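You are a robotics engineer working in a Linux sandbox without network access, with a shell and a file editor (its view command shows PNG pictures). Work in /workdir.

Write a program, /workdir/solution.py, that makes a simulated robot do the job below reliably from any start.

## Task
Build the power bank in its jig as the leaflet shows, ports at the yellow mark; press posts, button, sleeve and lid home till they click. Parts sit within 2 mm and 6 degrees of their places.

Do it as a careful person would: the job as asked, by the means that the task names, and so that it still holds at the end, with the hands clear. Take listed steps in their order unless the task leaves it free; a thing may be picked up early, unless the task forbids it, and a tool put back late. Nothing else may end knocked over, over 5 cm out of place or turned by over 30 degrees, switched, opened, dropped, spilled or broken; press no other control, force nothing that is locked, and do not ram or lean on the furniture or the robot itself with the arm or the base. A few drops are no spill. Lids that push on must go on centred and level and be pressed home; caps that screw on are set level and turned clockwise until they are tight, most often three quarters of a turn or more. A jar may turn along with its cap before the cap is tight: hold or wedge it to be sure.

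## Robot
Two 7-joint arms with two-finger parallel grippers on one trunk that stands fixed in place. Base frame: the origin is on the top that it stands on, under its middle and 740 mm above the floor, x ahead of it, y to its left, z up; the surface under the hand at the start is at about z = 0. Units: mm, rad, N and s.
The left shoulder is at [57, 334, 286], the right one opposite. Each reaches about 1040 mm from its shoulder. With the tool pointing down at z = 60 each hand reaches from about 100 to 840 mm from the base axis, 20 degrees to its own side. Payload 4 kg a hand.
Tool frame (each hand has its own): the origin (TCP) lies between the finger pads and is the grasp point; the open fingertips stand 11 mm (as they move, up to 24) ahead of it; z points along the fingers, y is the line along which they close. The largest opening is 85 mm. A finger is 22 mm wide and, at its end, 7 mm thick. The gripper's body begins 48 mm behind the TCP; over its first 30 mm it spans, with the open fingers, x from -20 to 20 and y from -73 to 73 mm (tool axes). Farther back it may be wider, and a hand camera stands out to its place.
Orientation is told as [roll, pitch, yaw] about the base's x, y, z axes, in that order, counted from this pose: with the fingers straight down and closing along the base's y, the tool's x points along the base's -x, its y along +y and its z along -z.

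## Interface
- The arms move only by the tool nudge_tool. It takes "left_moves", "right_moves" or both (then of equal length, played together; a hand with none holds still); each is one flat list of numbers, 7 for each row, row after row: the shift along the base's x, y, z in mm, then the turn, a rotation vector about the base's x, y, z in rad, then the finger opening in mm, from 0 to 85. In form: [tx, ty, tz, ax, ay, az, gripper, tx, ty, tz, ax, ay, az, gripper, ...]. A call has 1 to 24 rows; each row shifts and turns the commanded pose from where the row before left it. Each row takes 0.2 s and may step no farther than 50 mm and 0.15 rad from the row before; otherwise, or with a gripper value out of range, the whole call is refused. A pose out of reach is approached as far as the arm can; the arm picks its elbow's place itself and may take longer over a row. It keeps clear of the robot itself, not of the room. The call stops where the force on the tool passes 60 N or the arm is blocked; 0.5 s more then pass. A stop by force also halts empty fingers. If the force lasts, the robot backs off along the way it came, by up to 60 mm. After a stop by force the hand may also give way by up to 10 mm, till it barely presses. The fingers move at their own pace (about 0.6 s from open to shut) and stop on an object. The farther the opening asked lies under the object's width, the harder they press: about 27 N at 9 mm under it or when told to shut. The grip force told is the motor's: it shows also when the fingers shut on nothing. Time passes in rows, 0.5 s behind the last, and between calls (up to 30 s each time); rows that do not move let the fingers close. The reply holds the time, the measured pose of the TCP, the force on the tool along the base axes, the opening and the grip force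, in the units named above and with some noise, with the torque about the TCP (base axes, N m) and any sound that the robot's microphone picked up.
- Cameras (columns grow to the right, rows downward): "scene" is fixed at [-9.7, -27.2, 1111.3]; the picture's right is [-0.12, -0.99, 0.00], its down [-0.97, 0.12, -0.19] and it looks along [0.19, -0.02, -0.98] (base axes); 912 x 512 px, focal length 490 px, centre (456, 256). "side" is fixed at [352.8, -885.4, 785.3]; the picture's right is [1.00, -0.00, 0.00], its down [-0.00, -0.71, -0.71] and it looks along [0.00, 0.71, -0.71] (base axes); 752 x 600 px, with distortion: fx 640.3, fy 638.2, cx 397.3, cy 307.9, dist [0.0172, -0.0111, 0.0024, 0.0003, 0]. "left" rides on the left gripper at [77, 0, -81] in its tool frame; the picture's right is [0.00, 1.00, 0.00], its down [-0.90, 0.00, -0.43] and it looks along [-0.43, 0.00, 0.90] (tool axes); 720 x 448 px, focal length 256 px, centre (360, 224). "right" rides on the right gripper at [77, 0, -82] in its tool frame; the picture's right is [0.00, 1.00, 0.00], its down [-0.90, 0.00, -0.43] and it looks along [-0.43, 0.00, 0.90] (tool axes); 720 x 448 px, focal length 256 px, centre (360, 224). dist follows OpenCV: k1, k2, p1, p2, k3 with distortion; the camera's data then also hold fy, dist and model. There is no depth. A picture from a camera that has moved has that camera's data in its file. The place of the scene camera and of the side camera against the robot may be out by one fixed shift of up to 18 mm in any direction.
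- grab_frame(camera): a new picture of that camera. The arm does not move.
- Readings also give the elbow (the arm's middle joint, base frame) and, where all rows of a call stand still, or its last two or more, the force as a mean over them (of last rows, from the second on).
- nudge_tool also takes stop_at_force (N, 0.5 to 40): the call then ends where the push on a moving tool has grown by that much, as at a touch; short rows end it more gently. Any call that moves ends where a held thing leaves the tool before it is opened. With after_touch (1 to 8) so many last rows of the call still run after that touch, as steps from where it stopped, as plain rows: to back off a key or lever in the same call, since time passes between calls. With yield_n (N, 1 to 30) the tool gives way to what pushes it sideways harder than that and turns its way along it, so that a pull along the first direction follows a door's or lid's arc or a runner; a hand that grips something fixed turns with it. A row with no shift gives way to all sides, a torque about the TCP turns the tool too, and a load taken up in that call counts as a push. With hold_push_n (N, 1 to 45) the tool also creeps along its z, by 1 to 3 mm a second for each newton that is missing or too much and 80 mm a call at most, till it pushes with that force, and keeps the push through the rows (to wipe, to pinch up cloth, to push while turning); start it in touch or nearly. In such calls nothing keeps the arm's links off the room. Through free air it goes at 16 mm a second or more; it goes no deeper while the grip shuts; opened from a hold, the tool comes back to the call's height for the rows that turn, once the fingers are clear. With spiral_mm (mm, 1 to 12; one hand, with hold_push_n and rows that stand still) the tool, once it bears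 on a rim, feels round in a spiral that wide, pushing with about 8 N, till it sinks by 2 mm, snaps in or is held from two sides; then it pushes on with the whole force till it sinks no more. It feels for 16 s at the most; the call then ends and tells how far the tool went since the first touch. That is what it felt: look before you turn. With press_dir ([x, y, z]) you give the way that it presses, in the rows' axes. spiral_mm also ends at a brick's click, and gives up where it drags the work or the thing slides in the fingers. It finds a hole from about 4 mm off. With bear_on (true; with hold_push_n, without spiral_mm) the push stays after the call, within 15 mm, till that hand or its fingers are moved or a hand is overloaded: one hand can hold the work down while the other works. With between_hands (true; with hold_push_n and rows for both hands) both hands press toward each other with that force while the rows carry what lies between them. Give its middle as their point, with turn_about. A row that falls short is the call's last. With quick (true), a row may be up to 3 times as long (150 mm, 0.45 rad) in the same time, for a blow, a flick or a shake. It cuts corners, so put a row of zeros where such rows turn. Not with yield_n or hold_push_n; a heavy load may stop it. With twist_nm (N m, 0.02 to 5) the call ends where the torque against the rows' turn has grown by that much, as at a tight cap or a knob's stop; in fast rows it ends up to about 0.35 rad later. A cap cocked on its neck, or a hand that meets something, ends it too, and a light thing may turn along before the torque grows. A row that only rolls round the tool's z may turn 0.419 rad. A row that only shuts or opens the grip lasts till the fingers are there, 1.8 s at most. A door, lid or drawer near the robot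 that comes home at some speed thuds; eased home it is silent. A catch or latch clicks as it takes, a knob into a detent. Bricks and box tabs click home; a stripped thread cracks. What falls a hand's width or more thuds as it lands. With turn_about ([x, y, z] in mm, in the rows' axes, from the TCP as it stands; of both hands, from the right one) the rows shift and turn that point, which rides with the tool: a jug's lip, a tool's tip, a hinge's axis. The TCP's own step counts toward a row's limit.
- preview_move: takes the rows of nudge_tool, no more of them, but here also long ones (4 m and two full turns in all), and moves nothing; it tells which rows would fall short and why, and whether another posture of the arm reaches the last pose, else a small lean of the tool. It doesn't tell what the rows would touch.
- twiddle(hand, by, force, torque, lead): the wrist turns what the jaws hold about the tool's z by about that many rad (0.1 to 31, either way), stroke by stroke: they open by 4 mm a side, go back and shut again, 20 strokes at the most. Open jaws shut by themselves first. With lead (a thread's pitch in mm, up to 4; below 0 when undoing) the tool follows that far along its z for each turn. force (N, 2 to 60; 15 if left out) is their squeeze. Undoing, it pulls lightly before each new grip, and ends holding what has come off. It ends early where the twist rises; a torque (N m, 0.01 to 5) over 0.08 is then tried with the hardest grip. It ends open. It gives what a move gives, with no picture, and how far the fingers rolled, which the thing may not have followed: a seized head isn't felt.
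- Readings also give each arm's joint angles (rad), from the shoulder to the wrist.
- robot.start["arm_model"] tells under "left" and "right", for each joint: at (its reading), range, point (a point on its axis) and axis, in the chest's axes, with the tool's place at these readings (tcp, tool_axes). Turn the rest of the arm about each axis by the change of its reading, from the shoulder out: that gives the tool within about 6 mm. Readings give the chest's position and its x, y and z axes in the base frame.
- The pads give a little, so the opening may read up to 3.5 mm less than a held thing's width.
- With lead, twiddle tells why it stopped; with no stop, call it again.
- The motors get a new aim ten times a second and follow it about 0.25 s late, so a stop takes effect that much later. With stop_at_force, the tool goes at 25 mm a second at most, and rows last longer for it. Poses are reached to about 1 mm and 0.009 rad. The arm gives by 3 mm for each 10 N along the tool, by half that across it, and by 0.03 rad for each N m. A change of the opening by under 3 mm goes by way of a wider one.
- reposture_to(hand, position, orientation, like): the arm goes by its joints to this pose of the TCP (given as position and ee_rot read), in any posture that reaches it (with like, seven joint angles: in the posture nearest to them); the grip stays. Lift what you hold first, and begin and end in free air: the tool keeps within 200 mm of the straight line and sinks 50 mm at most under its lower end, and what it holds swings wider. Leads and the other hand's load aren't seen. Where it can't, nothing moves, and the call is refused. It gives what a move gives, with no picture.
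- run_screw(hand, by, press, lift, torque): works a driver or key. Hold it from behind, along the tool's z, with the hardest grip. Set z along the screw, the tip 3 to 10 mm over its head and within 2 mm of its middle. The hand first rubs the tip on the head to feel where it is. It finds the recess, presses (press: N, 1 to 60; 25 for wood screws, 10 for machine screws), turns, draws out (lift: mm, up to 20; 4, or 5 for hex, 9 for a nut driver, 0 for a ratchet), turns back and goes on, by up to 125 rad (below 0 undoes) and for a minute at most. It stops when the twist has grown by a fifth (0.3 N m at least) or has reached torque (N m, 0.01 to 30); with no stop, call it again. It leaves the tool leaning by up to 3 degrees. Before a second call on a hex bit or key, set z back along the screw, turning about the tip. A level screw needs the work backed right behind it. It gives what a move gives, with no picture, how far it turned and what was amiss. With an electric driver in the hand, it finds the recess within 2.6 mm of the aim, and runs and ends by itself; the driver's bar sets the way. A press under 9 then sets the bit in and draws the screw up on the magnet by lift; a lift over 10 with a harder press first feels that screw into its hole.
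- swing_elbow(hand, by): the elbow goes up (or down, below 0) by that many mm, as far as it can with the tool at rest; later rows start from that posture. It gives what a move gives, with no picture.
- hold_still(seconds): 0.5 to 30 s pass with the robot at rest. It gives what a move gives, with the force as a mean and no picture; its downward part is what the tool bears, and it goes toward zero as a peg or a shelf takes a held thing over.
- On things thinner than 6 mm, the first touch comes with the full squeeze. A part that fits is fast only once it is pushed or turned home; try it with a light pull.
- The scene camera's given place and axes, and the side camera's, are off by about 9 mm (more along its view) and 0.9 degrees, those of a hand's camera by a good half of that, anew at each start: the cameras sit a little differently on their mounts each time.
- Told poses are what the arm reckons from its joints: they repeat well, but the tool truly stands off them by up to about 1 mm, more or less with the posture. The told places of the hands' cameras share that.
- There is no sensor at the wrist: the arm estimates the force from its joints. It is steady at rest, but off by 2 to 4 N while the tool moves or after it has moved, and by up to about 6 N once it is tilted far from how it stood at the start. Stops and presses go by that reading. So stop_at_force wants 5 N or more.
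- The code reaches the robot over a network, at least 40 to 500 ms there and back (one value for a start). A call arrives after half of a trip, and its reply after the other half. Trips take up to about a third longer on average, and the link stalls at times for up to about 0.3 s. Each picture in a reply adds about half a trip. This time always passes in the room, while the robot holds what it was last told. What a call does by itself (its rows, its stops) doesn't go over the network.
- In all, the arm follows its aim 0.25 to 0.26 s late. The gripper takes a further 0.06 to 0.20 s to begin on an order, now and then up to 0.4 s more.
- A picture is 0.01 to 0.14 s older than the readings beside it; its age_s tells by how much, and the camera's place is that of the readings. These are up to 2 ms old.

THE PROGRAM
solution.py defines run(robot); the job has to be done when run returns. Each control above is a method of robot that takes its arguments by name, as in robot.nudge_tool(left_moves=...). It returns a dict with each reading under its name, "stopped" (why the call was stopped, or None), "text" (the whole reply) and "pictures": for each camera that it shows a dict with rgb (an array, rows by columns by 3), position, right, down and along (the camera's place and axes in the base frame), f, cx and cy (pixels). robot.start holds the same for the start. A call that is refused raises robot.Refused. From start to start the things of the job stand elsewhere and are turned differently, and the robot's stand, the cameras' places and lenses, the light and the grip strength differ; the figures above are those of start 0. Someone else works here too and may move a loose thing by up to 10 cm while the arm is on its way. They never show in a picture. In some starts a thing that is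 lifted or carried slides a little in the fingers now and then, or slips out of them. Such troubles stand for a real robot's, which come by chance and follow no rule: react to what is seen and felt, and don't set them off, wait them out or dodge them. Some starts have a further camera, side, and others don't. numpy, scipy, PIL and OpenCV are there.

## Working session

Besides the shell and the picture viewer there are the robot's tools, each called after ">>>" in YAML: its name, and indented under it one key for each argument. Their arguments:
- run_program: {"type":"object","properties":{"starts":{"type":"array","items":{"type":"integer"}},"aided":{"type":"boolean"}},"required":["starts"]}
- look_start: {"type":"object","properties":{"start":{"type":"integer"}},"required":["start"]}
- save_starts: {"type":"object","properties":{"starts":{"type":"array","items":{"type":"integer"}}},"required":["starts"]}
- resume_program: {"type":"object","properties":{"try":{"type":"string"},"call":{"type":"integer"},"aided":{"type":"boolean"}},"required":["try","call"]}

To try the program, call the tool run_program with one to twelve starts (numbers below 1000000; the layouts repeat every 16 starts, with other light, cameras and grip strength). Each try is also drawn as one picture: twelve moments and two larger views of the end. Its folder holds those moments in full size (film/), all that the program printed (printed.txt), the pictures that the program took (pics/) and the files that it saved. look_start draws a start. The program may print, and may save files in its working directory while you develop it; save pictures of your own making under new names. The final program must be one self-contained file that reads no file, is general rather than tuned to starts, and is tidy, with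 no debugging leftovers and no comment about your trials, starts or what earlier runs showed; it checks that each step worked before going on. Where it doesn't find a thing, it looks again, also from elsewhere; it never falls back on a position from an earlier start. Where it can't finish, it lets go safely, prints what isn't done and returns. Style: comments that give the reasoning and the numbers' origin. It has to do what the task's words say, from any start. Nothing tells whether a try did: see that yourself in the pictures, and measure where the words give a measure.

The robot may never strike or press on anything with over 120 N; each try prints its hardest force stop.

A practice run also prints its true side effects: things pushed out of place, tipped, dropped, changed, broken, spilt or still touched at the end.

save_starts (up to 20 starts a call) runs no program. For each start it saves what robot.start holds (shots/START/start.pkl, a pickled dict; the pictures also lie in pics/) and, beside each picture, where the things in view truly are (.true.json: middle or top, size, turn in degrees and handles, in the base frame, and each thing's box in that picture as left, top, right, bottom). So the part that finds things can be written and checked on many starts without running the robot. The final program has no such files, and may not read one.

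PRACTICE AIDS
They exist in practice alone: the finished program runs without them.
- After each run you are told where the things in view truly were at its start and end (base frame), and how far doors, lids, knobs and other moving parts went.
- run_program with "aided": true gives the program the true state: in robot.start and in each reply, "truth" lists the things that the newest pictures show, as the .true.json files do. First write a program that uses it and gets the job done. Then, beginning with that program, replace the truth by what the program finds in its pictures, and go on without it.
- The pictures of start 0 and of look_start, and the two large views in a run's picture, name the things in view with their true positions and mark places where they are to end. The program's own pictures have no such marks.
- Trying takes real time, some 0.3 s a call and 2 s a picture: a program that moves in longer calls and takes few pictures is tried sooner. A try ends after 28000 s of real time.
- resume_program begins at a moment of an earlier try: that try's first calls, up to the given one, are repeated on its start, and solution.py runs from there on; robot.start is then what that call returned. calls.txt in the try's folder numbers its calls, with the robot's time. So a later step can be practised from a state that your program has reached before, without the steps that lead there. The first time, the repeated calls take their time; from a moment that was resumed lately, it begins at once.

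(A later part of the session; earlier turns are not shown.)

```bash
cd /workdir && cat src/55_grasps.py src/60_plan.py
```

```text
# ---------------------------------------------------------------------------
# Ways to hold a part
# ---------------------------------------------------------------------------

# `tool` and `way_in` (from where the fingers stand clear) are in the part's frame.
Grasp = namedtuple("Grasp", "tool way_in width cost")

# What the fingers close on, for a part that is the right way up: its length and
# width, how high over the underside their tips may stay (best first), and its place.
# The board is too thin to pinch off the table; it is taken by one socket, or over all three.
Handle = namedtuple("Handle", "span width lows place", defaults=[np.eye(4)])
HANDLES = {"foot": [Handle(112, 29.7, [0.5])], "post": [Handle(8, 8, [60])],
           "minus rail": [Handle(112, 24, [-3, -0.5])], "plus rail": [Handle(112, 24, [-3, -0.5])],
           "deep spacer": [Handle(112, 24, [2, 10])], "cell": [Handle(18, 18, [37, 47])],
           "shallow spacer": [Handle(112, 24, [1, 6])], "button": [Handle(10, 10.5, [1.5, 4])],
           "board": [Handle(14, 6.8, [3.5], shift(-28)), Handle(7, 57.8, [4.5, 6.5], shift(-30.4) @ turn(Z * PI / 2))],
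           "sleeve": [Handle(112, 29.8, [60])], "lid": [Handle(112, 30, [4])]}
LEANS = (0, 0.25, -0.25, 0.5, -0.5, PI / 4, -PI / 4)


def pinch(x, low, depth, lean, width):
    """The hand with its lowest corner at height `low`, and the lowest `depth` mm of its pads around x."""
    tool = turn(Y * (PI + lean)) @ shift(z=-fingertip(width))
    pad = apply(tool, [(across, 0, fingertip(width) - back) for across in range(-11, 12, 2) for back in range(0, 30, 2)])
    bottom = pad[:, 2].min()
    return shift(x - pad[pad[:, 2] <= bottom + depth, 0].mean(), 0, low - bottom) @ tool


def wall_pinches(rest, size):
    """A sleeve on its flat side is too wide for the jaws, so they pinch one of its narrow walls.

    The hand leans out from an open end, and the upper corner of one finger
    reaches in as far as the sleeve's upper lip allows.
    """
    for end, wall, lean, flip in itertools.product((-PI / 2, PI / 2), (-82, 82), (0.5, 0.65, 0.8), (0, PI)):
        frame = rest @ turn(Z * end)
        low = 1.5 + 11 * np.sin(lean)  # of the fingertip's middle
        x = size[1] / 2 + 11 / np.cos(lean) - (size[2] - 4.5 - low) * np.tan(lean)
        tool = hand_pose((x, wall, low), 0, lean) @ shift(z=-fingertip(2)) @ turn(Z * flip)
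        yield Grasp(frame @ tool, frame[:3, :3] @ tool[:3, 2] * 42, 2.1, 4 * (0.8 - lean))


def grasps(kind, up=Z):
    """The ways to take a part whose direction `up` is uppermost."""
    rest, size = resting(kind, up)
    handles, standing = HANDLES[kind], kind in ROUND and rest[2, 2]
    if rest[2, 2] <= 0:
        lows = [max(0.5, size[2] - 20), max(size[2] / 2 - 1.5, size[2] - 10)]
        handles = [Handle(*size[:2], lows)]
        if size[0] < 75 and not standing:  # rolled against something, it can still be taken by its two ends
            handles.append(Handle(32, size[0], [lows[1] / 2, size[2] / 2], turn(Z * PI / 2)))
    if handles[0].width > 80:
        return list(wall_pinches(rest, size))
    yaws, found = np.arange(24) * PI / 12 if standing else (0, PI), []
    for rank, (span, width, lows, place) in enumerate(handles):
        reach = max(span / 2 - 11, 0)
        offsets = np.linspace(-reach, reach, 2 * int(np.ceil(reach / 15)) + 1)
        spots = list(itertools.product(offsets, lows))
        if span > 100:  # of a bar that lies beside the stack, only a very end may be free
            spots += itertools.product((3 - size[0] / 2, size[0] / 2 - 3), lows)
        elif span > 60:  # and so of a rod that has rolled under something
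            spots += [(-span / 2, lows[0]), (span / 2, lows[0])]
        for (offset, low), lean in itertools.product(spots, LEANS):
            tool = pinch(offset, low, size[2] - low, lean, width)
            cost = 3 * rank + abs(offset) / 20 + 4 * abs(lean) + 1.5 * lows.index(low)
            found += [Grasp(rest @ place @ turn(Z * yaw) @ tool, rest[:3, 2] * (low - size[2] - 14), width, cost)
                      for yaw in yaws]
    return found




# ---------------------------------------------------------------------------
# Planning: nothing moves here
# ---------------------------------------------------------------------------

CRUISE = 135  # nothing on the bench is taller than the finished bank, 125 mm
DETOURS = ((0, 0, 40), (0, 0, 110), (-70, 0, 70), (70, 0, 70), (-150, 0, 20), (-130, 0, 160), (0, 0, 220))

Pick = namedtuple("Pick", "cost arm thing grasp opening")
Meeting = namedtuple("Meeting", "cost giver_tool grasp")


def raised(tool, load):
    """The pose straight above at which the hand and its load pass over everything."""
    return shift(z=max(0, CRUISE - load.at(tool).bounds()[0, 2])) @ tool


def way_in(frame, grasp):
    """The hand's pose where it stands clear of a part, and where it closes on it."""
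    return frame @ pose(-grasp.way_in) @ grasp.tool, frame @ grasp.tool


def cheapest(options, price):
    """The option with the least price. Each comes with a lower bound, which saves pricing most."""
    best = None
    for bound, option in sorted(options, key=lambda entry: entry[0]):
        if best and best[0] <= bound:
            break
        priced = price(bound, *option)
        if priced and (not best or priced[0] < best[0]):
            best = priced
    return best


class Planner:
    def __init__(self, bench, arms):
        self.bench, self.arms = bench, arms

    def other(self, arm):
        return self.arms[arm is self.arms[0]]

    def can_work(self, arm, tool):
        """Whether the arm reaches this pose and the air above it, with its forearm clear of the robot."""
        idle = self.other(arm)
        if not arm.reaches(tool, shift(z=CRUISE) @ tool):
            return False
        forearm = arm.posture(arm.joints_for(tool))[1][1:]
        return forearm.bounds()[0, 0] > 130 or forearm.clearance(OWN_BODY + idle.limb(idle.parked, 85)[:1]) > 10

    def route(self, arm, goal):
        """Poses to pass, the goal last, such that turning the joints evenly hits nothing."""
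        load = arm.load_boxes()
        fixed = self.bench.obstacles(but=arm.held) + self.bench.ground() + self.other(arm).boxes()

        def room(joints):
            tool, links = arm.posture(joints)
            return min(gap(load.at(tool), fixed), gap(links[1:], fixed))

        def passable(start, end):
            shares = np.linspace(0, 1, 5 + int(np.abs(end - start).max() / 0.12))[:, None]
            path = start + shares * (end - start)
            places = np.array([arm.posture(joints)[0][:3, 3] for joints in path])
            # reposture_to refuses a way that sinks by 50 mm or strays by 200.
            return (places[:, 2].min() > places[[0, -1], 2].min() - 35
                    and length(places - places[0] - shares * (places[-1] - places[0])).max() < 170
                    and all(room(joints) > margin for joints in path[1:-1]))

        def vias():
            for detour, share in itertools.product(DETOURS, (0.5, 0, 1, 0.25, 0.75)):
                via = pose(detour) @ arm.posture(here + share * (there - here))[0]
                if (joints := arm.joints_for(via)) is not None and room(joints) > margin + 5:
                    yield via, joints

        if arm.reaches(goal):
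            here, there = arm.read("joint angles"), arm.joints_for(goal)
            margin = min(12, room(here) - 3, room(there) - 3)
            if room(there) > 0 and passable(here, there):
                return [goal]
            ways, unreached = [([], here)], dict(enumerate(vias() if room(there) > 0 else ()))
            for stops, start in ways:  # breadth first: the list grows on the way
                for number, (via, joints) in list(unreached.items()):
                    if passable(start, joints):
                        if passable(joints, there):
                            return stops + [via, goal]
                        ways.append((stops + [via], unreached.pop(number)[1]))
        raise Mishap(f"no free way for the {arm.name} hand")

    def placing(self, arm, step, grip, width):
        """The best turn for a held part in the stack, with its cost; None if this grip will not do."""
        turns = 1 if step.kind in ONE_WAY else 24 if step.kind in ROUND else 2
        fixed, options = self.bench.obstacles(but=arm.held), []
        # Held at a very end, a bar's far hole is out of sight.
        if grip[2, 2] > -0.65 or abs(apply(inverse(grip), Z * fingertip(width))[0]) > 68:
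            return None
        for number in range(turns):
            place = shift(step.x, 0, step.seat) @ turn(Z * 2 * PI * number / turns)
            tool = self.bench.stack @ place @ inverse(grip)
            if step.kind in ROUND:  # with the jaws square to the bank, or turned by steps from there
                place = place @ turn(-Z * (yaw_of(inverse(grip) @ turn(Z * PI / 2)) % (2 * PI / turns)))
                tool = self.bench.stack @ place @ inverse(grip)
            if arm.reaches(tool, shift(z=CRUISE - JIG_TOP - step.seat) @ tool):
                askew = abs(tool[:3, 1] @ self.bench.stack[:3, 0])
                options.append((strain(arm.joints_for(tool)) + askew, (place, tool)))

        def price(cost, place, tool):
            room = min(gap(hand_boxes(round(width) + 8).at(shift(z=z) @ tool), fixed) for z in (0, 30, 60))
            return (cost + max(0, 3 - room) / 2, place) if room > 0.5 else None

        return cheapest(options, price)

    def meeting(self, giver, step, grip, width):
        """Where one hand shows a part, so that the other can take it the right way up."""
        taker, fixed = self.other(giver), self.bench.obstacles() + box(2000, 2000, (-100, CRUISE))
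        giving = hand_boxes(round(width) + 12)

        def postures(grasp):
            clear, closed = way_in(grip, grasp)
            across = unit(closed[:3, 2] - Z) * giver.side  # from the one wrist to the other
            centred = turn(swing(across, Y)) @ pose(-closed[:3, 3] / 2)
            for roll, yaw, tip, x, y, z in itertools.product(np.arange(12) * PI / 6, (0, -0.5, 0.5), (0, -0.4, 0.4),
                                                             (250, 330), (-140, 0, 140), (240,)):
                tool = pose((x, y, z)) @ turn(Z * yaw) @ turn(X * tip) @ turn(Y * roll) @ centred
                if (giver.reaches(tool, tool @ shift(z=-90))
                        and taker.reaches(tool @ closed, tool @ clear @ shift(z=-70))):
                    over_stack = max(0, 1 - length((x, y) - self.bench.stack[:2, 3]) / 200)
                    yield (strain(giver.joints_for(tool)) + strain(taker.joints_for(tool @ closed)) + over_stack,
                           (tool, closed, grasp))

        def price_posture(cost, tool, closed, grasp):
            hands = giving.at(tool) + hand_boxes(round(grasp.width) + 14).at(tool @ closed)
            if gap(hands, fixed) > 10 and giver.limb(tool, width).clearance(taker.limb(tool @ closed, grasp.width)) > 4:
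                return Meeting(cost, tool, grasp)
            return None

        def price_grasp(cost, grasp):
            placing = self.placing(taker, step, inverse(grasp.tool), grasp.width)
            found = placing and cheapest(postures(grasp), price_posture)
            return found and found._replace(cost=cost)

        options = []
        for grasp in grasps(step.kind):
            room = min(hand_boxes(round(grasp.width) + 14).at(tool).clearance(giving) for tool in way_in(grip, grasp))
            if room > 6:
                options.append((grasp.cost + max(0, 20 - room) / 4, (grasp,)))
        return cheapest(sorted(options, key=lambda entry: entry[0])[:6], price_grasp)

    def picks(self, things):
        """Every grasp of these things that an arm can reach and has room for, with its cost."""
        ground = self.bench.ground()
        for thing, arm in itertools.product(things, self.arms):
            idle = self.other(arm)
            fixed = (self.bench.obstacles(but=thing) + idle.limb(idle.parked, 85).grown(40)).near(thing.middle, 450)
            clutter = self.bench.clutter.near(thing.solids.corners(), 100)
            across = max(0, -arm.side * thing.middle[1]) / 200  # on its own side an arm has more room
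            for grasp in grasps(thing.kind, thing.up):
                clear, closed = way_in(thing.frame, grasp)
                if not self.can_work(arm, closed):
                    continue
                cost, options = grasp.cost + strain(arm.joints_for(closed)) + across + self.bench.snag_cost(closed), []
                cost += 6 * clutter.grown(6).hide((clear @ NOMINAL_MOUNT)[:3, 3], thing.solids[0].corners()).mean()
                for spare in (14, 9, 5):  # mm by which the jaws open beyond the part's width
                    hand = hand_boxes(round(grasp.width) + spare)
                    room = gap(hand.at(closed) + hand.at(clear) + hand.at(shift(z=45) @ clear), fixed)
                    if room > 0.7 and gap(hand.at(closed), ground) > -1.8:
                        # The clutter is known only in spots, so it costs but does not forbid.
                        crowding = max(0, 25 - (hand.at(closed) + hand.at(clear)).clearance(clutter)) / 2
                        options.append(Pick(cost + crowding + 6 / min(room, 6) + 6 / spare,
                                            arm, thing, grasp, grasp.width + spare))
                        if room > 5 and not crowding:
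                            break
                if options:
                    yield min(options, key=lambda pick: pick.cost)

    def pick(self, step, things):
        """The best grasp, if any: to place the part, else to hand it over, else to turn it toward upright."""
        picks, known = sorted(self.picks(things), key=lambda pick: pick.cost), {}

        def price(cost, pick):
            # Turning a round part about its axis changes nothing for placing it.
            key = (pick.arm, pick.grasp.tool[2 if step.kind in ROUND else slice(3)].round(2).tobytes())
            if key not in known:
                known[key] = self.placing(pick.arm, step, inverse(pick.grasp.tool), pick.grasp.width)
            return known[key] and pick._replace(cost=cost + known[key][0])

        def price_handover(cost, pick):
            meeting = self.meeting(pick.arm, step, inverse(pick.grasp.tool), pick.grasp.width)
            return meeting and pick._replace(cost=cost + meeting.cost)

        direct = [(pick.cost, (pick,)) for pick in picks if pick.thing.up[2] > 0.6]
        return (cheapest(direct, price) or cheapest([(pick.cost, (pick,)) for pick in picks[:40]], price_handover)
                or min(picks, key=lambda pick: pick.cost + 20 * pick.grasp.tool[2, 2], default=None))

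    def shoving(self, thing):
        """The arm, its pose and the shortest way to push a hemmed-in part to where it can be taken."""
        rest, size = resting(thing.kind, thing.up)
        sole, part, hand = thing.frame @ rest, thing.shape.hiders.at(thing.frame), hand_boxes(0)
        # Whatever it may lie against is square to the jig.
        askew = (yaw_of(sole) - yaw_of(self.bench.jig.frame) + PI / 4) % (PI / 2) - PI / 4
        sole = pose(sole[:3, 3]) @ turn(Z * (yaw_of(sole) - askew * (abs(askew) < 0.08)))
        fixed = (self.bench.obstacles() + self.bench.ground()).near(thing.middle, 600)
        tightest = min(gap(part, fixed), 0) - 1.5

        def passes(boxes, way, margin=0.0):
            return all(gap(boxes.at(pose(place)), fixed) > margin for place in np.linspace(0, way, int(length(way) / 15)))

        def starts(side):
            """The shut fingers behind the part's middle; off its middle they would slide past it."""
            frame, (span, width) = sole @ turn(Z * side * PI / 2), np.roll(size[:2], side)
            for lean, yaw, offset, low in itertools.product(LEANS, np.arange(4) * PI / 2, np.linspace(-1, 1, 9),
                                                            (1.5, size[2] / 2 - 1)):
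                tool = turn(X * lean) @ hand_pose(Z * fingertip(0), yaw)
                tool = frame @ shift(0, offset * (width / 4 + 8), low - hand.at(tool).bounds()[0, 2]) @ tool
                start = pose(-frame[:3, 0] * (span / 2 + 18)) @ tool
                off_middle = (hand.at(tool).gaps(thing.middle).min() + 2) / width
                if off_middle < 0.25 and passes(hand.at(start), Z * CRUISE):
                    cost = (abs(lean) + 12 * off_middle + self.bench.snag_cost(start)
                            + max(0, 4 - gap(hand.at(shift(z=2.5) @ start), fixed)))
                    yield from ((cost + strain(arm.joints_for(start)), arm, start)
                                for arm in self.arms if self.can_work(arm, start))

        options = [sorted(starts(side), key=lambda option: option[0]) for side in range(4)]
        for distance, side, veer in itertools.product((50, 100, 170, 280, 350), (0, 2, 1, 3), (0, 0.3, -0.3)):
            way = distance * (sole @ turn(Z * (side * PI / 2 + veer)))[:3, 0]
            pushes = ((arm, start, way) for _, arm, start in options[side]
                      if self.can_work(arm, pose(way) @ start) and passes(hand.at(start), way))
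            if passes(part, way, tightest) and (push := next(pushes, None)):
                lying = pose(way - 25 * unit(way)) @ sole  # level, even if it leans now
                lying[2, 3] = self.bench.supports().heights(box(*size / 2).at(lying).corners()).max()
                if any(self.picks([Thing(thing.kind, lying @ inverse(rest))])):
                    return push
        raise Mishap(f"no hand can get at the {thing.kind}")

    def drawing_out(self, arm):
        """Poses that draw a part lengthwise from under clutter, which it would else lift along.

        To pass over what lies in the way it is tipped about its covered end, which stays as low as it can.
        """
        corners = arm.held.shape.solids.at(arm.aim @ arm.grip).corners().reshape(-1, 3)
        close, load = self.bench.clutter.near(corners, 40).middles, arm.load_boxes()
        fixed = self.bench.obstacles() + self.bench.ground().grown(-4)
        along = unit(np.cross(arm.aim[:3, 1], Z))
        along *= np.sign(((arm.aim[:3, 3] - close) @ along).sum())
        covered_end = corners[np.argmin(corners @ (along + Z))]
        for lift, distance, angle in itertools.product((2, 8, 14, 25) if len(close) else (), (65, 45), (0.1, 0.25, 0.4)):
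            tipping = shift(z=lift) @ turn_about(covered_end, np.cross(along, Z) * angle)
            way = [tipping @ pose(along * done) @ arm.aim for done in np.linspace(0, distance, 6)]
            if arm.reaches(*way, raised(way[-1], load)) and all(gap(load.at(tool), fixed) > 2 for tool in way):
                return [way[0], way[-1]]
        return []

    def setting_down(self, arm):
        """The hand's pose to put its part on free, level ground, as near to upright as it can; and the drop."""
        thing, ground, options = arm.held, self.bench.ground(), []
        fixed, back = self.bench.obstacles() + self.bench.clutter, -arm.grip[2, :3]
        for rank, up in enumerate([Z] + [back * (1, 1, 0) + 1e-3 * X] * (thing.kind == "button") + [back]):
            rest, size = resting(thing.kind, up)
            for x, y, yaw in itertools.product(range(170, 560, 35), range(-300, 301, 40), np.arange(8) * PI / 4):
                sole = shift(x, y, ground.heights((x, y, 0))[0]) @ turn(Z * yaw)
                tool = sole @ inverse(arm.grip @ rest)
                if tool[2, 2] < -0.6 and arm.reaches(tool, shift(z=CRUISE) @ tool):
                    cost = 8 * rank + strain(arm.joints_for(tool)) + abs(y - 180 * arm.side) / 200
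                    options.append((cost, (box(*size[:2] / 2, (0, size[2])).at(sole), tool)))

        def price(cost, part, tool):
            hand = hand_boxes(round(arm.width) + 14).at(tool)
            drop = max(0, -gap(hand, ground))  # where the fingers touch down before the part
            level = np.ptp(ground.heights(part.grown(8).corners())) == 0 and gap(part, ground) > -0.5
            free = gap(part, fixed) > 25 and gap(hand + hand.at(shift(z=60)), fixed) > 8
            return (cost + drop / 3, shift(z=drop) @ tool, drop) if level and free and drop < 12 else None

        if best := cheapest(options, price):
            return best[1:]
        raise Mishap(f"there is no room to put the {thing.kind} down")
```

```bash
cd /workdir && cat src/70_work.py src/80_build.py
```

```text
# ---------------------------------------------------------------------------
# Moving about, looking and fetching
# ---------------------------------------------------------------------------

# x, y, z, yaw and pitch of the left hand; the right one mirrors them. They cover
# the table, and turn and tip the camera enough to tell how it is mounted.
SURVEY = [(380, 430, 250, PI / 2, 0.3), (470, 260, 240, 0.6, 0.1), (300, 290, 250, 0.6, 0.4),
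          (300, 190, 250, PI / 2, 0.1), (400, 120, 150, PI / 2, -0.2), (340, 20, 150, PI, -0.3),
          (230, 90, 260, PI, 0.1), (450, 170, 220, PI, 0.4), (350, -20, 200, -PI / 2, 0.4),
          (430, 260, 240, -PI / 2, 0.3), (480, 390, 240, PI, 0.2), (340, 330, 250, PI, 0),
          (290, 520, 230, -PI / 2 - 0.6, -0.1)]


class Worker:
    def __init__(self, robot):
        self.readings = dict(robot.start, snaps=0, pops=0)
        self.arms = [Arm(robot, self.readings, name) for name in ("left", "right")]
        self.bench = Bench()
        self.plan = Planner(self.bench, self.arms)
        self.todo = list(STEPS)
        self.surveys_left = 0  # for the present step
        self.last_seen = None  # where to look, should the part in hand go astray

    def rise(self, arm):
        above = raised(arm.aim, arm.load_boxes())
        if arm.held and above[2, 3] > arm.aim[2, 3] + 13:
            arm.move(shift(z=13) @ arm.aim, pace=2)  # drawn out fast, a part can take its neighbour along
        if above[2, 3] > arm.aim[2, 3] + 3:
            arm.move(above)

    def travel(self, arm, goal):
        step = step_between(arm.aim, goal)
        if length(step[:3]) < 70 and length(step[3:]) < 0.3:
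            arm.move(goal)
        else:
            for stop in self.plan.route(arm, goal):
                arm.reposture(stop)

    def park(self, arm):
        if length(arm.tool[:3, 3] - arm.parked[:3, 3]) > 10:
            self.rise(arm)
            self.travel(arm, arm.parked)

    def go_over(self, arm, goal):
        """Bring the hand, through the free air over the parts, to a pose or straight above it."""
        self.park(self.plan.other(arm))
        self.rise(arm)
        self.travel(arm, raised(goal, arm.load_boxes()))

    def tour(self, arm, poses):
        """A view from each of these poses that the hand can get to."""
        views = []
        arm.set_opening(85)
        for goal in poses:
            try:
                self.go_over(arm, goal)
                views.append(arm.look())
            except Mishap:
                continue
        return views

    def missing(self):
        return Counter(step.kind for step in self.todo) - Counter(thing.kind for thing in self.bench.loose)

    def survey(self):
        """Look over the whole table for the parts that are still to be fitted; if need be, from new places again."""
        views = []
        for effort, offset in enumerate((shift(), shift(-35, 30, 15), shift(15, -40, -25))):
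            for arm in self.arms:
                views += self.tour(arm, [offset @ hand_pose((x, y * arm.side, z), yaw * arm.side, pitch)
                                         for x, y, z, yaw, pitch in SURVEY])
                if not self.bench.jig:
                    own = [view for view in views if view.lens is arm.lens]
                    balance_colours(own)
                    calibrate_by_features(own)
            table = TableMap(views, *TABLE_AREA)
            if not self.bench.jig:
                self.bench.find_jig(table, views)
            if self.bench.jig:
                self.bench.loose = []
                if not self.bench.find_parts(table, views, self.missing(), effort):
                    break
        return views

    def look_around(self, place):
        """Views of a place from above and from four sides."""
        arm, poses = self.arms[int(place[1] < 0)], []
        for dx, dy in ((0, 0), (-70, 80), (70, 80), (70, -80), (-70, -80)):
            options = [hand_pose((place[0] + dx, place[1] + dy, 200), yaw, 0.25) @ shift(-50) for yaw in range(6)]
            options = [tool for tool in options if arm.reaches(tool)
                       and gap(hand_boxes(85).at(tool), self.bench.obstacles()) > 15]
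            poses += sorted(options, key=lambda tool: strain(arm.joints_for(tool)))[:1]
        return self.tour(arm, poses)

    def measure_grip(self, arm, free=True):
        """Look how the held part sits in the fingers. Returns the view.

        Only where it hangs `free` does enough of it show to search for a longer
        slide, or to judge a round part at all.
        """
        thing, view = arm.held, arm.look()
        if arm.has_lost():
            raise Mishap(f"the {thing.kind} has slipped out of the fingers")
        if thing.kind in ROUND and not free:
            return view
        newest = view.in_hand(self.bench.built.solids.at(self.bench.stack).grown(-0.3))
        pads = shift(z=fingertip(arm.width) - 8)
        # The flat pads leave a part free only to slide along them and to swing about y.
        spread = (0.25, 0.7, 1.5, 0.008, 0.008, 1e-4) if thing.kind in ROUND else (2, 1, 1.5, 0.008, 0.04, 0.012)

        def fitted(guess, views):
            return fit(thing.shape, guess, views, spread, pivot=pads)

        grip, share = fitted(arm.expected_grip, [newest])
        if free and share < max(0.6, thing.share - 0.12):
            # Its weight draws it down, and swings it far only if it is held off its middle.
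            down = -unit(arm.tool[2, :3] * (1, 0, 1))
            lever = np.cross(apply(arm.grip, thing.shape.middle) - pads[:3, 3], down)[1]
            angles = np.copysign(0.09, lever) * np.arange(-1, 10 if abs(lever) > 6 else 2)
            guesses = [pose(down * slide) @ turn_about(pads[:3, 3], Y * angle) @ arm.grip
                       for slide, angle in itertools.product(range(0, 31, 3), angles)]
            jaws = box(11, 45, (-30, 8)).at(pads)
            other, other_share = max((fitted(guess, [newest]) for guess in guesses
                                      if thing.shape.solids.at(guess).clearance(jaws) < 0),
                                     key=lambda found: found[1], default=(grip, share))
            if other_share > max(share + 0.15, FAIR):
                grip, share = other, other_share
        if share < LIKELY:
            raise Mishap(f"the {thing.kind} does not sit in the fingers as it should")
        corners = thing.shape.solids.corners()
        if length(apply(grip, corners) - apply(arm.grip, corners)).max() > 2:
            arm.expect(grip)
        # As long as it has not moved, the pictures before help with their other backgrounds.
        arm.grip_views = arm.grip_views[-2:] + [newest]
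        arm.grip, thing.share = fitted(arm.expected_grip, arm.grip_views)
        thing.frame = arm.tool @ arm.grip
        return view

    def aim_at(self, arm, thing, hiders, views):
        """Take one more look at a part, and refit it to the looks so far."""
        views.append(arm.look())
        if Thing(thing.kind, thing.frame).refit(views[-1:], 2, hiders).share < max(0.5 * thing.share, 0.25):
            self.bench.empty_places.append(thing.middle)
            raise Mishap(f"the {thing.kind} is not where it was seen")
        thing.refit(views, 2, hiders)

    def close_on(self, arm, thing, grasp):
        """From where the fingers stand clear, go in and grip."""
        clear, closed = way_in(thing.frame, grasp)
        arm.move(clear)
        if arm.feel(closed) > 2.5:
            arm.slide(clear)
            raise Mishap(f"the fingers met something on their way to the {thing.kind}")
        if self.readings["stopped"]:
            arm.move(pose(unit(clear[:3, 3] - closed[:3, 3]) * 1.5) @ arm.tool)
        # The first pinch pushes the part to the middle and may cock it; the second finds it lying square.
        arm.set_opening(0)
        arm.set_opening(max(arm.width, grasp.width) + 4)
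        arm.set_opening(0)
        if not max(grasp.width - 3.5, 0.8) < arm.width < grasp.width + 2:
            self.bench.empty_places += [thing.middle] * (arm.width < 0.8)
            arm.set_opening(max(arm.width, grasp.width) + 8)
            arm.slide(clear)
            raise Mishap(f"the fingers did not close properly on the {thing.kind}")
        self.bench.snags.clear()
        # The jaws have centred the part and turned it square to them; the rest is as it was seen.
        error = step_between(np.eye(4), inverse(arm.tool) @ closed) * (1, 0, 1, 0, 1, 0)
        arm.take(thing, moved(np.eye(4), error) @ inverse(grasp.tool))

    def aside(self, arm, tool):
        """A pose beside this one, for a second line of sight."""
        fixed = self.bench.obstacles() + (self.holder().boxes() if self.holder() else Boxes())
        options = filter(arm.reaches, (raised(tool @ shift(y=y), hand_boxes(0)) for y in (45, -45, 0)))
        return max(options, key=lambda option: min(gap(arm.limb(option, round(arm.width))[1:], fixed), 15), default=tool)

    def shove(self, thing):
        """Push a part into the open. It may roll or swing on the way, so it has to be found anew."""
        self.bench.loose.remove(thing)
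        self.bench.empty_places.append(thing.middle)
        self.last_seen = thing.middle
        arm, start, way = self.plan.shoving(thing)
        self.bench.snags.append(start)
        self.go_over(arm, start)
        arm.set_opening(0)
        if arm.feel(start) < 3:
            arm.feel(pose(way) @ start, force=10)
            self.last_seen += (arm.tool - start)[:3, 3] / 2
            arm.move(pose(-8 * unit(way) + 3 * Z) @ arm.aim)
        raise Mishap(f"the {thing.kind} lay where no grasp had room, and was pushed aside")

    def pick_up(self, step):
        if self.surveys_left and not any(thing.kind == step.kind for thing in self.bench.loose):
            self.surveys_left -= 1
            self.survey()
        if not (things := [thing for thing in self.bench.loose if thing.kind == step.kind]):
            raise Mishap(f"no {step.kind} is to be seen")
        _, arm, thing, grasp, opening = self.plan.pick(step, things) or self.shove(things[0])
        self.bench.snags.append(thing.frame @ grasp.tool)
        above = raised(way_in(thing.frame, grasp)[0], hand_boxes(0))
        self.rise(arm)
        arm.set_opening(opening)
        self.go_over(arm, self.aside(arm, above))
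        self.bench.loose.remove(thing)
        self.last_seen, hiders, views = thing.middle, self.bench.hiders() + self.bench.clutter, []
        self.aim_at(arm, thing, hiders, views)
        thing.bed(self.bench.supports(), views, hiders)
        clear = way_in(thing.frame, grasp)[0]
        arm.move(raised(clear, arm.load_boxes()))
        arm.move(clear, pace=20)
        self.aim_at(arm, thing, hiders, views)
        mistaken = thing.reconsider(views, hiders) | thing.choose_side(views, hiders)
        thing.bed(self.bench.supports(), views, hiders)
        if mistaken:
            self.bench.snags.pop()
            self.bench.loose.append(thing)
        else:
            self.close_on(arm, thing, grasp)
            for goal in self.plan.drawing_out(arm) or [pose(-25 * unit(thing.frame[:3, :3] @ grasp.way_in)) @ arm.aim]:
                arm.move(goal, pace=13)
            self.rise(arm)
            self.measure_grip(arm)
        self.last_seen = None

    def hand_over(self, giver, meeting):
        taker, thing, grasp = self.plan.other(giver), giver.held, meeting.grasp
        self.go_over(giver, meeting.giver_tool)
        self.measure_grip(giver)
        hiders, views = hand_boxes(round(giver.width)).at(giver.tool), []
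        away = way_in(thing.frame, grasp)[0] @ shift(z=-70)
        taker.set_opening(grasp.width + 14)
        self.travel(taker, away)
        try:
            # The taker goes by its own pictures, as the two arms disagree by up to 2 mm.
            for stop in (self.aside(taker, away), away @ shift(z=65)):
                taker.move(stop)
                self.aim_at(taker, thing, hiders, views)
            before = thing.frame
            turned, thing.top_seen = thing.choose_side(views, hiders), True
            if turned:
                giver.expect(giver.grip @ inverse(before) @ thing.frame)
                return
            self.close_on(taker, thing, grasp)
        finally:
            if not taker.held:
                taker.move(away)
        giver.let_go()
        giver.move(giver.aim @ shift(z=-90))
        self.measure_grip(taker)

    def set_down(self, arm):
        thing, (goal, drop) = arm.held, self.plan.setting_down(arm)
        self.go_over(arm, goal)
        arm.feel(shift(z=8) @ goal)
        arm.feel(shift(z=-5) @ goal, force=5, pace=1.5)
        arm.let_go()
        arm.move(arm.aim @ shift(z=-45), pace=10)
        thing.frame = shift(z=-drop) @ goal @ arm.grip
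        self.bench.loose.append(thing)

    def holder(self):
        return next((arm for arm in self.arms if arm.held), None)

    def fetch(self, step):
        """Get the part into a hand that can place it. Returns that arm and the part's place in the stack."""
        for _ in range(9):
            if not (arm := self.holder()):
                self.pick_up(step)
            elif placing := self.plan.placing(arm, step, arm.grip, arm.width):
                return arm, placing[1]
            elif meeting := self.plan.meeting(arm, step, arm.grip, arm.width):
                self.hand_over(arm, meeting)
            else:
                self.set_down(arm)
        raise Mishap(f"found no grip to place the {step.kind} with")


# ---------------------------------------------------------------------------
# Building
# ---------------------------------------------------------------------------

# The parts that click: where the fingertips press, from the part's middle, and
# their opening. Opened by 21 mm, the two 7 mm tips stand on the sleeve's long walls.
CLICKING = {"post": ((0,), 0), "button": ((0,), 0), "sleeve": ((0, -45, 45), 21), "lid": ((12, -70, 70), 0)}
# Offsets in the hand's axes for feeling for a hole. Its camera judges x worst.
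PROBES = ((0, 0), (1.3, 0), (-1.3, 0), (0, 1.1), (0, -1.1), (2.8, 0), (-2.8, 0))
TOLERANCE = 2.0  # mm, from the task


def guided_points(kind):
    """Where a part's underside meets its guides."""
    return [(0, 0, 0)] if kind in ROUND else [(x, 0, 0) for x in POST_PLACES]


class Builder(Worker):
    @property
    def clicked(self):
        return self.readings["snaps"] > 0

    def measure_stack(self, views):
        """The stack has a mm of play in the jig, and each arm's reckoning is off by as much."""
        bench = self.bench
        shape, hiders = (bench.built, bench.jig.shape.hiders) if len(bench.built.marks) else (JIG, Boxes())
        stack, share = fit(shape, bench.jig.frame, views, (1.5, 1.5, 0.7, 0.003, 0.003, 0.01), hiders.at(bench.jig.frame))
        if share < LIKELY:
            raise Mishap("what is in the jig does not look as it was built")
        bench.stack = stack

    def height(self, arm):
        """How high the held part's underside is over the jig's floor, at its higher end."""
        return apply(inverse(self.bench.stack) @ arm.tool @ arm.grip, guided_points(arm.held.kind))[:, 2].max()

    def lower(self, arm, height, force=7.0, pace=2.0):
        """Lower the held part to this height, or until it touches."""
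        arm.feel(shift(z=height - self.height(arm)) @ arm.aim, force, pace)

    def is_below(self, arm, height):
        """Whether the held part has got this far down. A bar that catches at one end swings in the fingers instead."""
        if arm.held.kind not in ROUND or arm.has_lost():
            self.measure_grip(arm, free=False)
        return self.height(arm) < height

    def thread(self, arm, step, place):
        """Bring the part into its guides. It is measured in the same pictures as the stack, so errors cancel."""
        def hand_at(height):
            return shift(z=height - step.seat) @ self.bench.stack @ place @ inverse(arm.grip)

        self.go_over(arm, hand_at(step.entry))
        views = []
        for side in (-35, 35, 0):
            arm.move(raised(pose(self.bench.stack[:3, 1] * side) @ hand_at(step.entry), arm.load_boxes()))
            views.append(self.measure_grip(arm))
        self.measure_stack(views)
        for probe in PROBES:
            self.lower(arm, step.entry + 8, pace=5)
            if self.readings["stopped"]:
                raise Mishap(f"the {step.kind} was stopped above its place")
            self.measure_stack(views + [self.measure_grip(arm, free=False)])
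            offset = pose(arm.tool[:3, :2] @ probe * (1, 1, 0))
            arm.settle(offset @ hand_at(step.entry + 5), apply(arm.grip, guided_points(step.kind)), 0.3)
            self.lower(arm, step.entry - 5.5)
            if self.clicked or self.is_below(arm, step.entry - 2.5):
                return
            self.rise(arm)
            self.measure_grip(arm)
        raise Mishap(f"the {step.kind} does not go in")

    def seat(self, arm, step):
        """Push the threaded part down in the grip till it stops. Returns whether it is home."""
        clicks, home = step.kind in CLICKING, self.clicked
        unsure = step.kind in ALIKE_ENDS and arm.held.toppled  # it may be upside down, and must not be forced
        with contextlib.suppress(Mishap):
            for force in (7, 14) if unsure else (7, 16, 22) if clicks else (7, 7):
                if not home and not arm.has_lost():
                    self.lower(arm, step.seat - 25, force, pace=2.5)
                    home = self.clicked if clicks else self.is_below(arm, step.seat + TOLERANCE)
        return home

    def pressing_pose(self, place, opening):
        """The arm, best the one already there, and its pose with the fingertips at this place in the stack."""
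        options = [(arm, self.bench.stack @ hand_pose(place + Z * fingertip(opening), yaw))
                   for arm in self.arms for yaw in (0, PI)]
        options = [(arm, tool) for arm, tool in options if arm.reaches(tool, raised(tool, hand_boxes(0)))]
        if not options:
            raise Mishap("no hand can press there")
        return min(options, key=lambda option: length(step_between(option[0].aim, option[1]) * (1, 1, 1, 60, 60, 60)))

    def press(self, step):
        """Press a part that is in its guides home with the fingertips, harder each time."""
        spots, opening = CLICKING.get(step.kind, ((0,) if step.kind in ROUND else (-6, -45, 45), 0))
        solids = SHAPES[step.kind].solids
        self.last_seen = apply(self.bench.stack, X * step.x)
        for force, spot in itertools.product((22, 34) if step.kind in CLICKING else (8, 16), spots):
            place = np.array([step.x + spot, 0, step.seat + solids.heights(X * spot)[0]])
            arm, goal = self.pressing_pose(place, opening)
            self.go_over(arm, goal)
            arm.set_opening(opening)
            arm.feel(shift(z=10) @ goal)
            arm.feel(shift(z=-15) @ goal, force, pace=2)
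            proud = arm.tool[2, 3] - goal[2, 3]
            self.rise(arm)
            # Pressed in the middle, a part is down only if both its ends are.
            if self.clicked or (step.kind not in CLICKING and spot == spots[0] and abs(proud) < TOLERANCE):
                return
        raise Mishap(f"the {step.kind} does not go home")

    def fit_part(self, step):
        arm, place = self.fetch(step)
        self.thread(arm, step, place)
        thing, home = arm.held, self.seat(arm, step)
        # Let go before its click, a post would topple. It may also have been stood up on the wrong end.
        if not home and step.kind in ALIKE_ENDS and (thing.toppled or step.kind == "post"):
            bottom = (arm.tool @ arm.grip)[:3, 3]
            if thing.toppled:
                arm.expect(Thing(step.kind, arm.grip).turned_over().frame)
            if step.kind == "post":  # drawn straight up it jams and lifts the foot; leaning inward frees it
                lean = -0.12 * np.sign(step.x) * self.bench.stack[:3, 1]
                arm.move(shift(z=12) @ turn_about(bottom, lean) @ arm.aim, pace=2)
            raise Mishap(f"the {step.kind} does not click")
        arm.let_go()
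        arm.move(shift(z=25) @ arm.aim, pace=10)
        if not home:
            self.press(step)
        self.rise(arm)

    def recover(self, step):
        """Get clear after a mishap and find out where the part is. Returns whether it is home after all."""
        for arm in self.arms:
            if arm.has_lost() or (arm.held and self.clicked):
                self.last_seen = arm.tool[:3, 3]
                arm.let_go()
            self.rise(arm)
        if self.clicked:
            return True
        place, self.last_seen = self.last_seen, None
        if arm := self.holder():
            arm.setbacks += 1
            if arm.setbacks > 2:
                self.set_down(arm)
            else:
                self.measure_grip(arm)
        elif place is not None:
            views = self.look_around(place)
            thing = self.bench.on_stack(views, step)
            if not thing:
                self.bench.find_parts(TableMap(views, place[:2] - 230, place[:2] + 230), views, [step.kind], 1)
            elif step.kind == "post" or (inverse(self.bench.stack) @ thing.frame)[2, 3] > step.entry - 2.5:
                self.bench.loose.append(thing)
            else:
                self.press(step)
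                return True
        return False

    def do_step(self, step):
        self.readings["snaps"], self.last_seen, self.surveys_left = 0, None, 3
        for attempt in range(10):
            try:
                if not (attempt and self.recover(step)):
                    self.fit_part(step)
                self.bench.built += SHAPES[step.kind].at(shift(step.x, 0, step.seat))
                return True
            except Mishap as mishap:
                print(f"{step.kind}: {mishap}")
        return False

    def secure(self):
        """After a pop, press the parts that click again, the newest first."""
        for step in reversed(STEPS[:len(STEPS) - len(self.todo)]):
            if self.readings["pops"] > 0 and step.kind in CLICKING:
                self.readings["snaps"] = 0
                with contextlib.suppress(Mishap):
                    self.press(step)
                self.readings["pops"] -= self.readings["snaps"]

    def withdraw(self):
        if arm := self.holder():
            with contextlib.suppress(Mishap):
                self.set_down(arm)
        if arm := self.holder():  # with no better place, on whatever is below it
            arm.feel(shift(z=-arm.aim[2, 3]) @ arm.aim, force=5, pace=3)
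            arm.let_go()
        for arm in self.arms:
            try:
                self.park(arm)
            except Mishap as mishap:
                print(mishap)

    def build(self):
        views = self.survey()
        self.bench.first_places = [(thing.kind, thing.middle) for thing in self.bench.loose]
        if not self.missing() and min(thing.share for thing in self.bench.loose) > FAIR:
            self.bench.first_views = views
        while self.bench.jig and self.todo and self.do_step(self.todo[0]):
            self.todo.pop(0)
            self.secure()
        self.withdraw()
        if self.todo:
            print("Not fitted:", ", ".join(step.kind for step in self.todo))
        elif self.readings["pops"] > 0:
            print("All parts are fitted, but a catch has sprung open and does not take again.")
        else:
            print("The power bank is built.")


def run(robot):
    Builder(robot).build()
```

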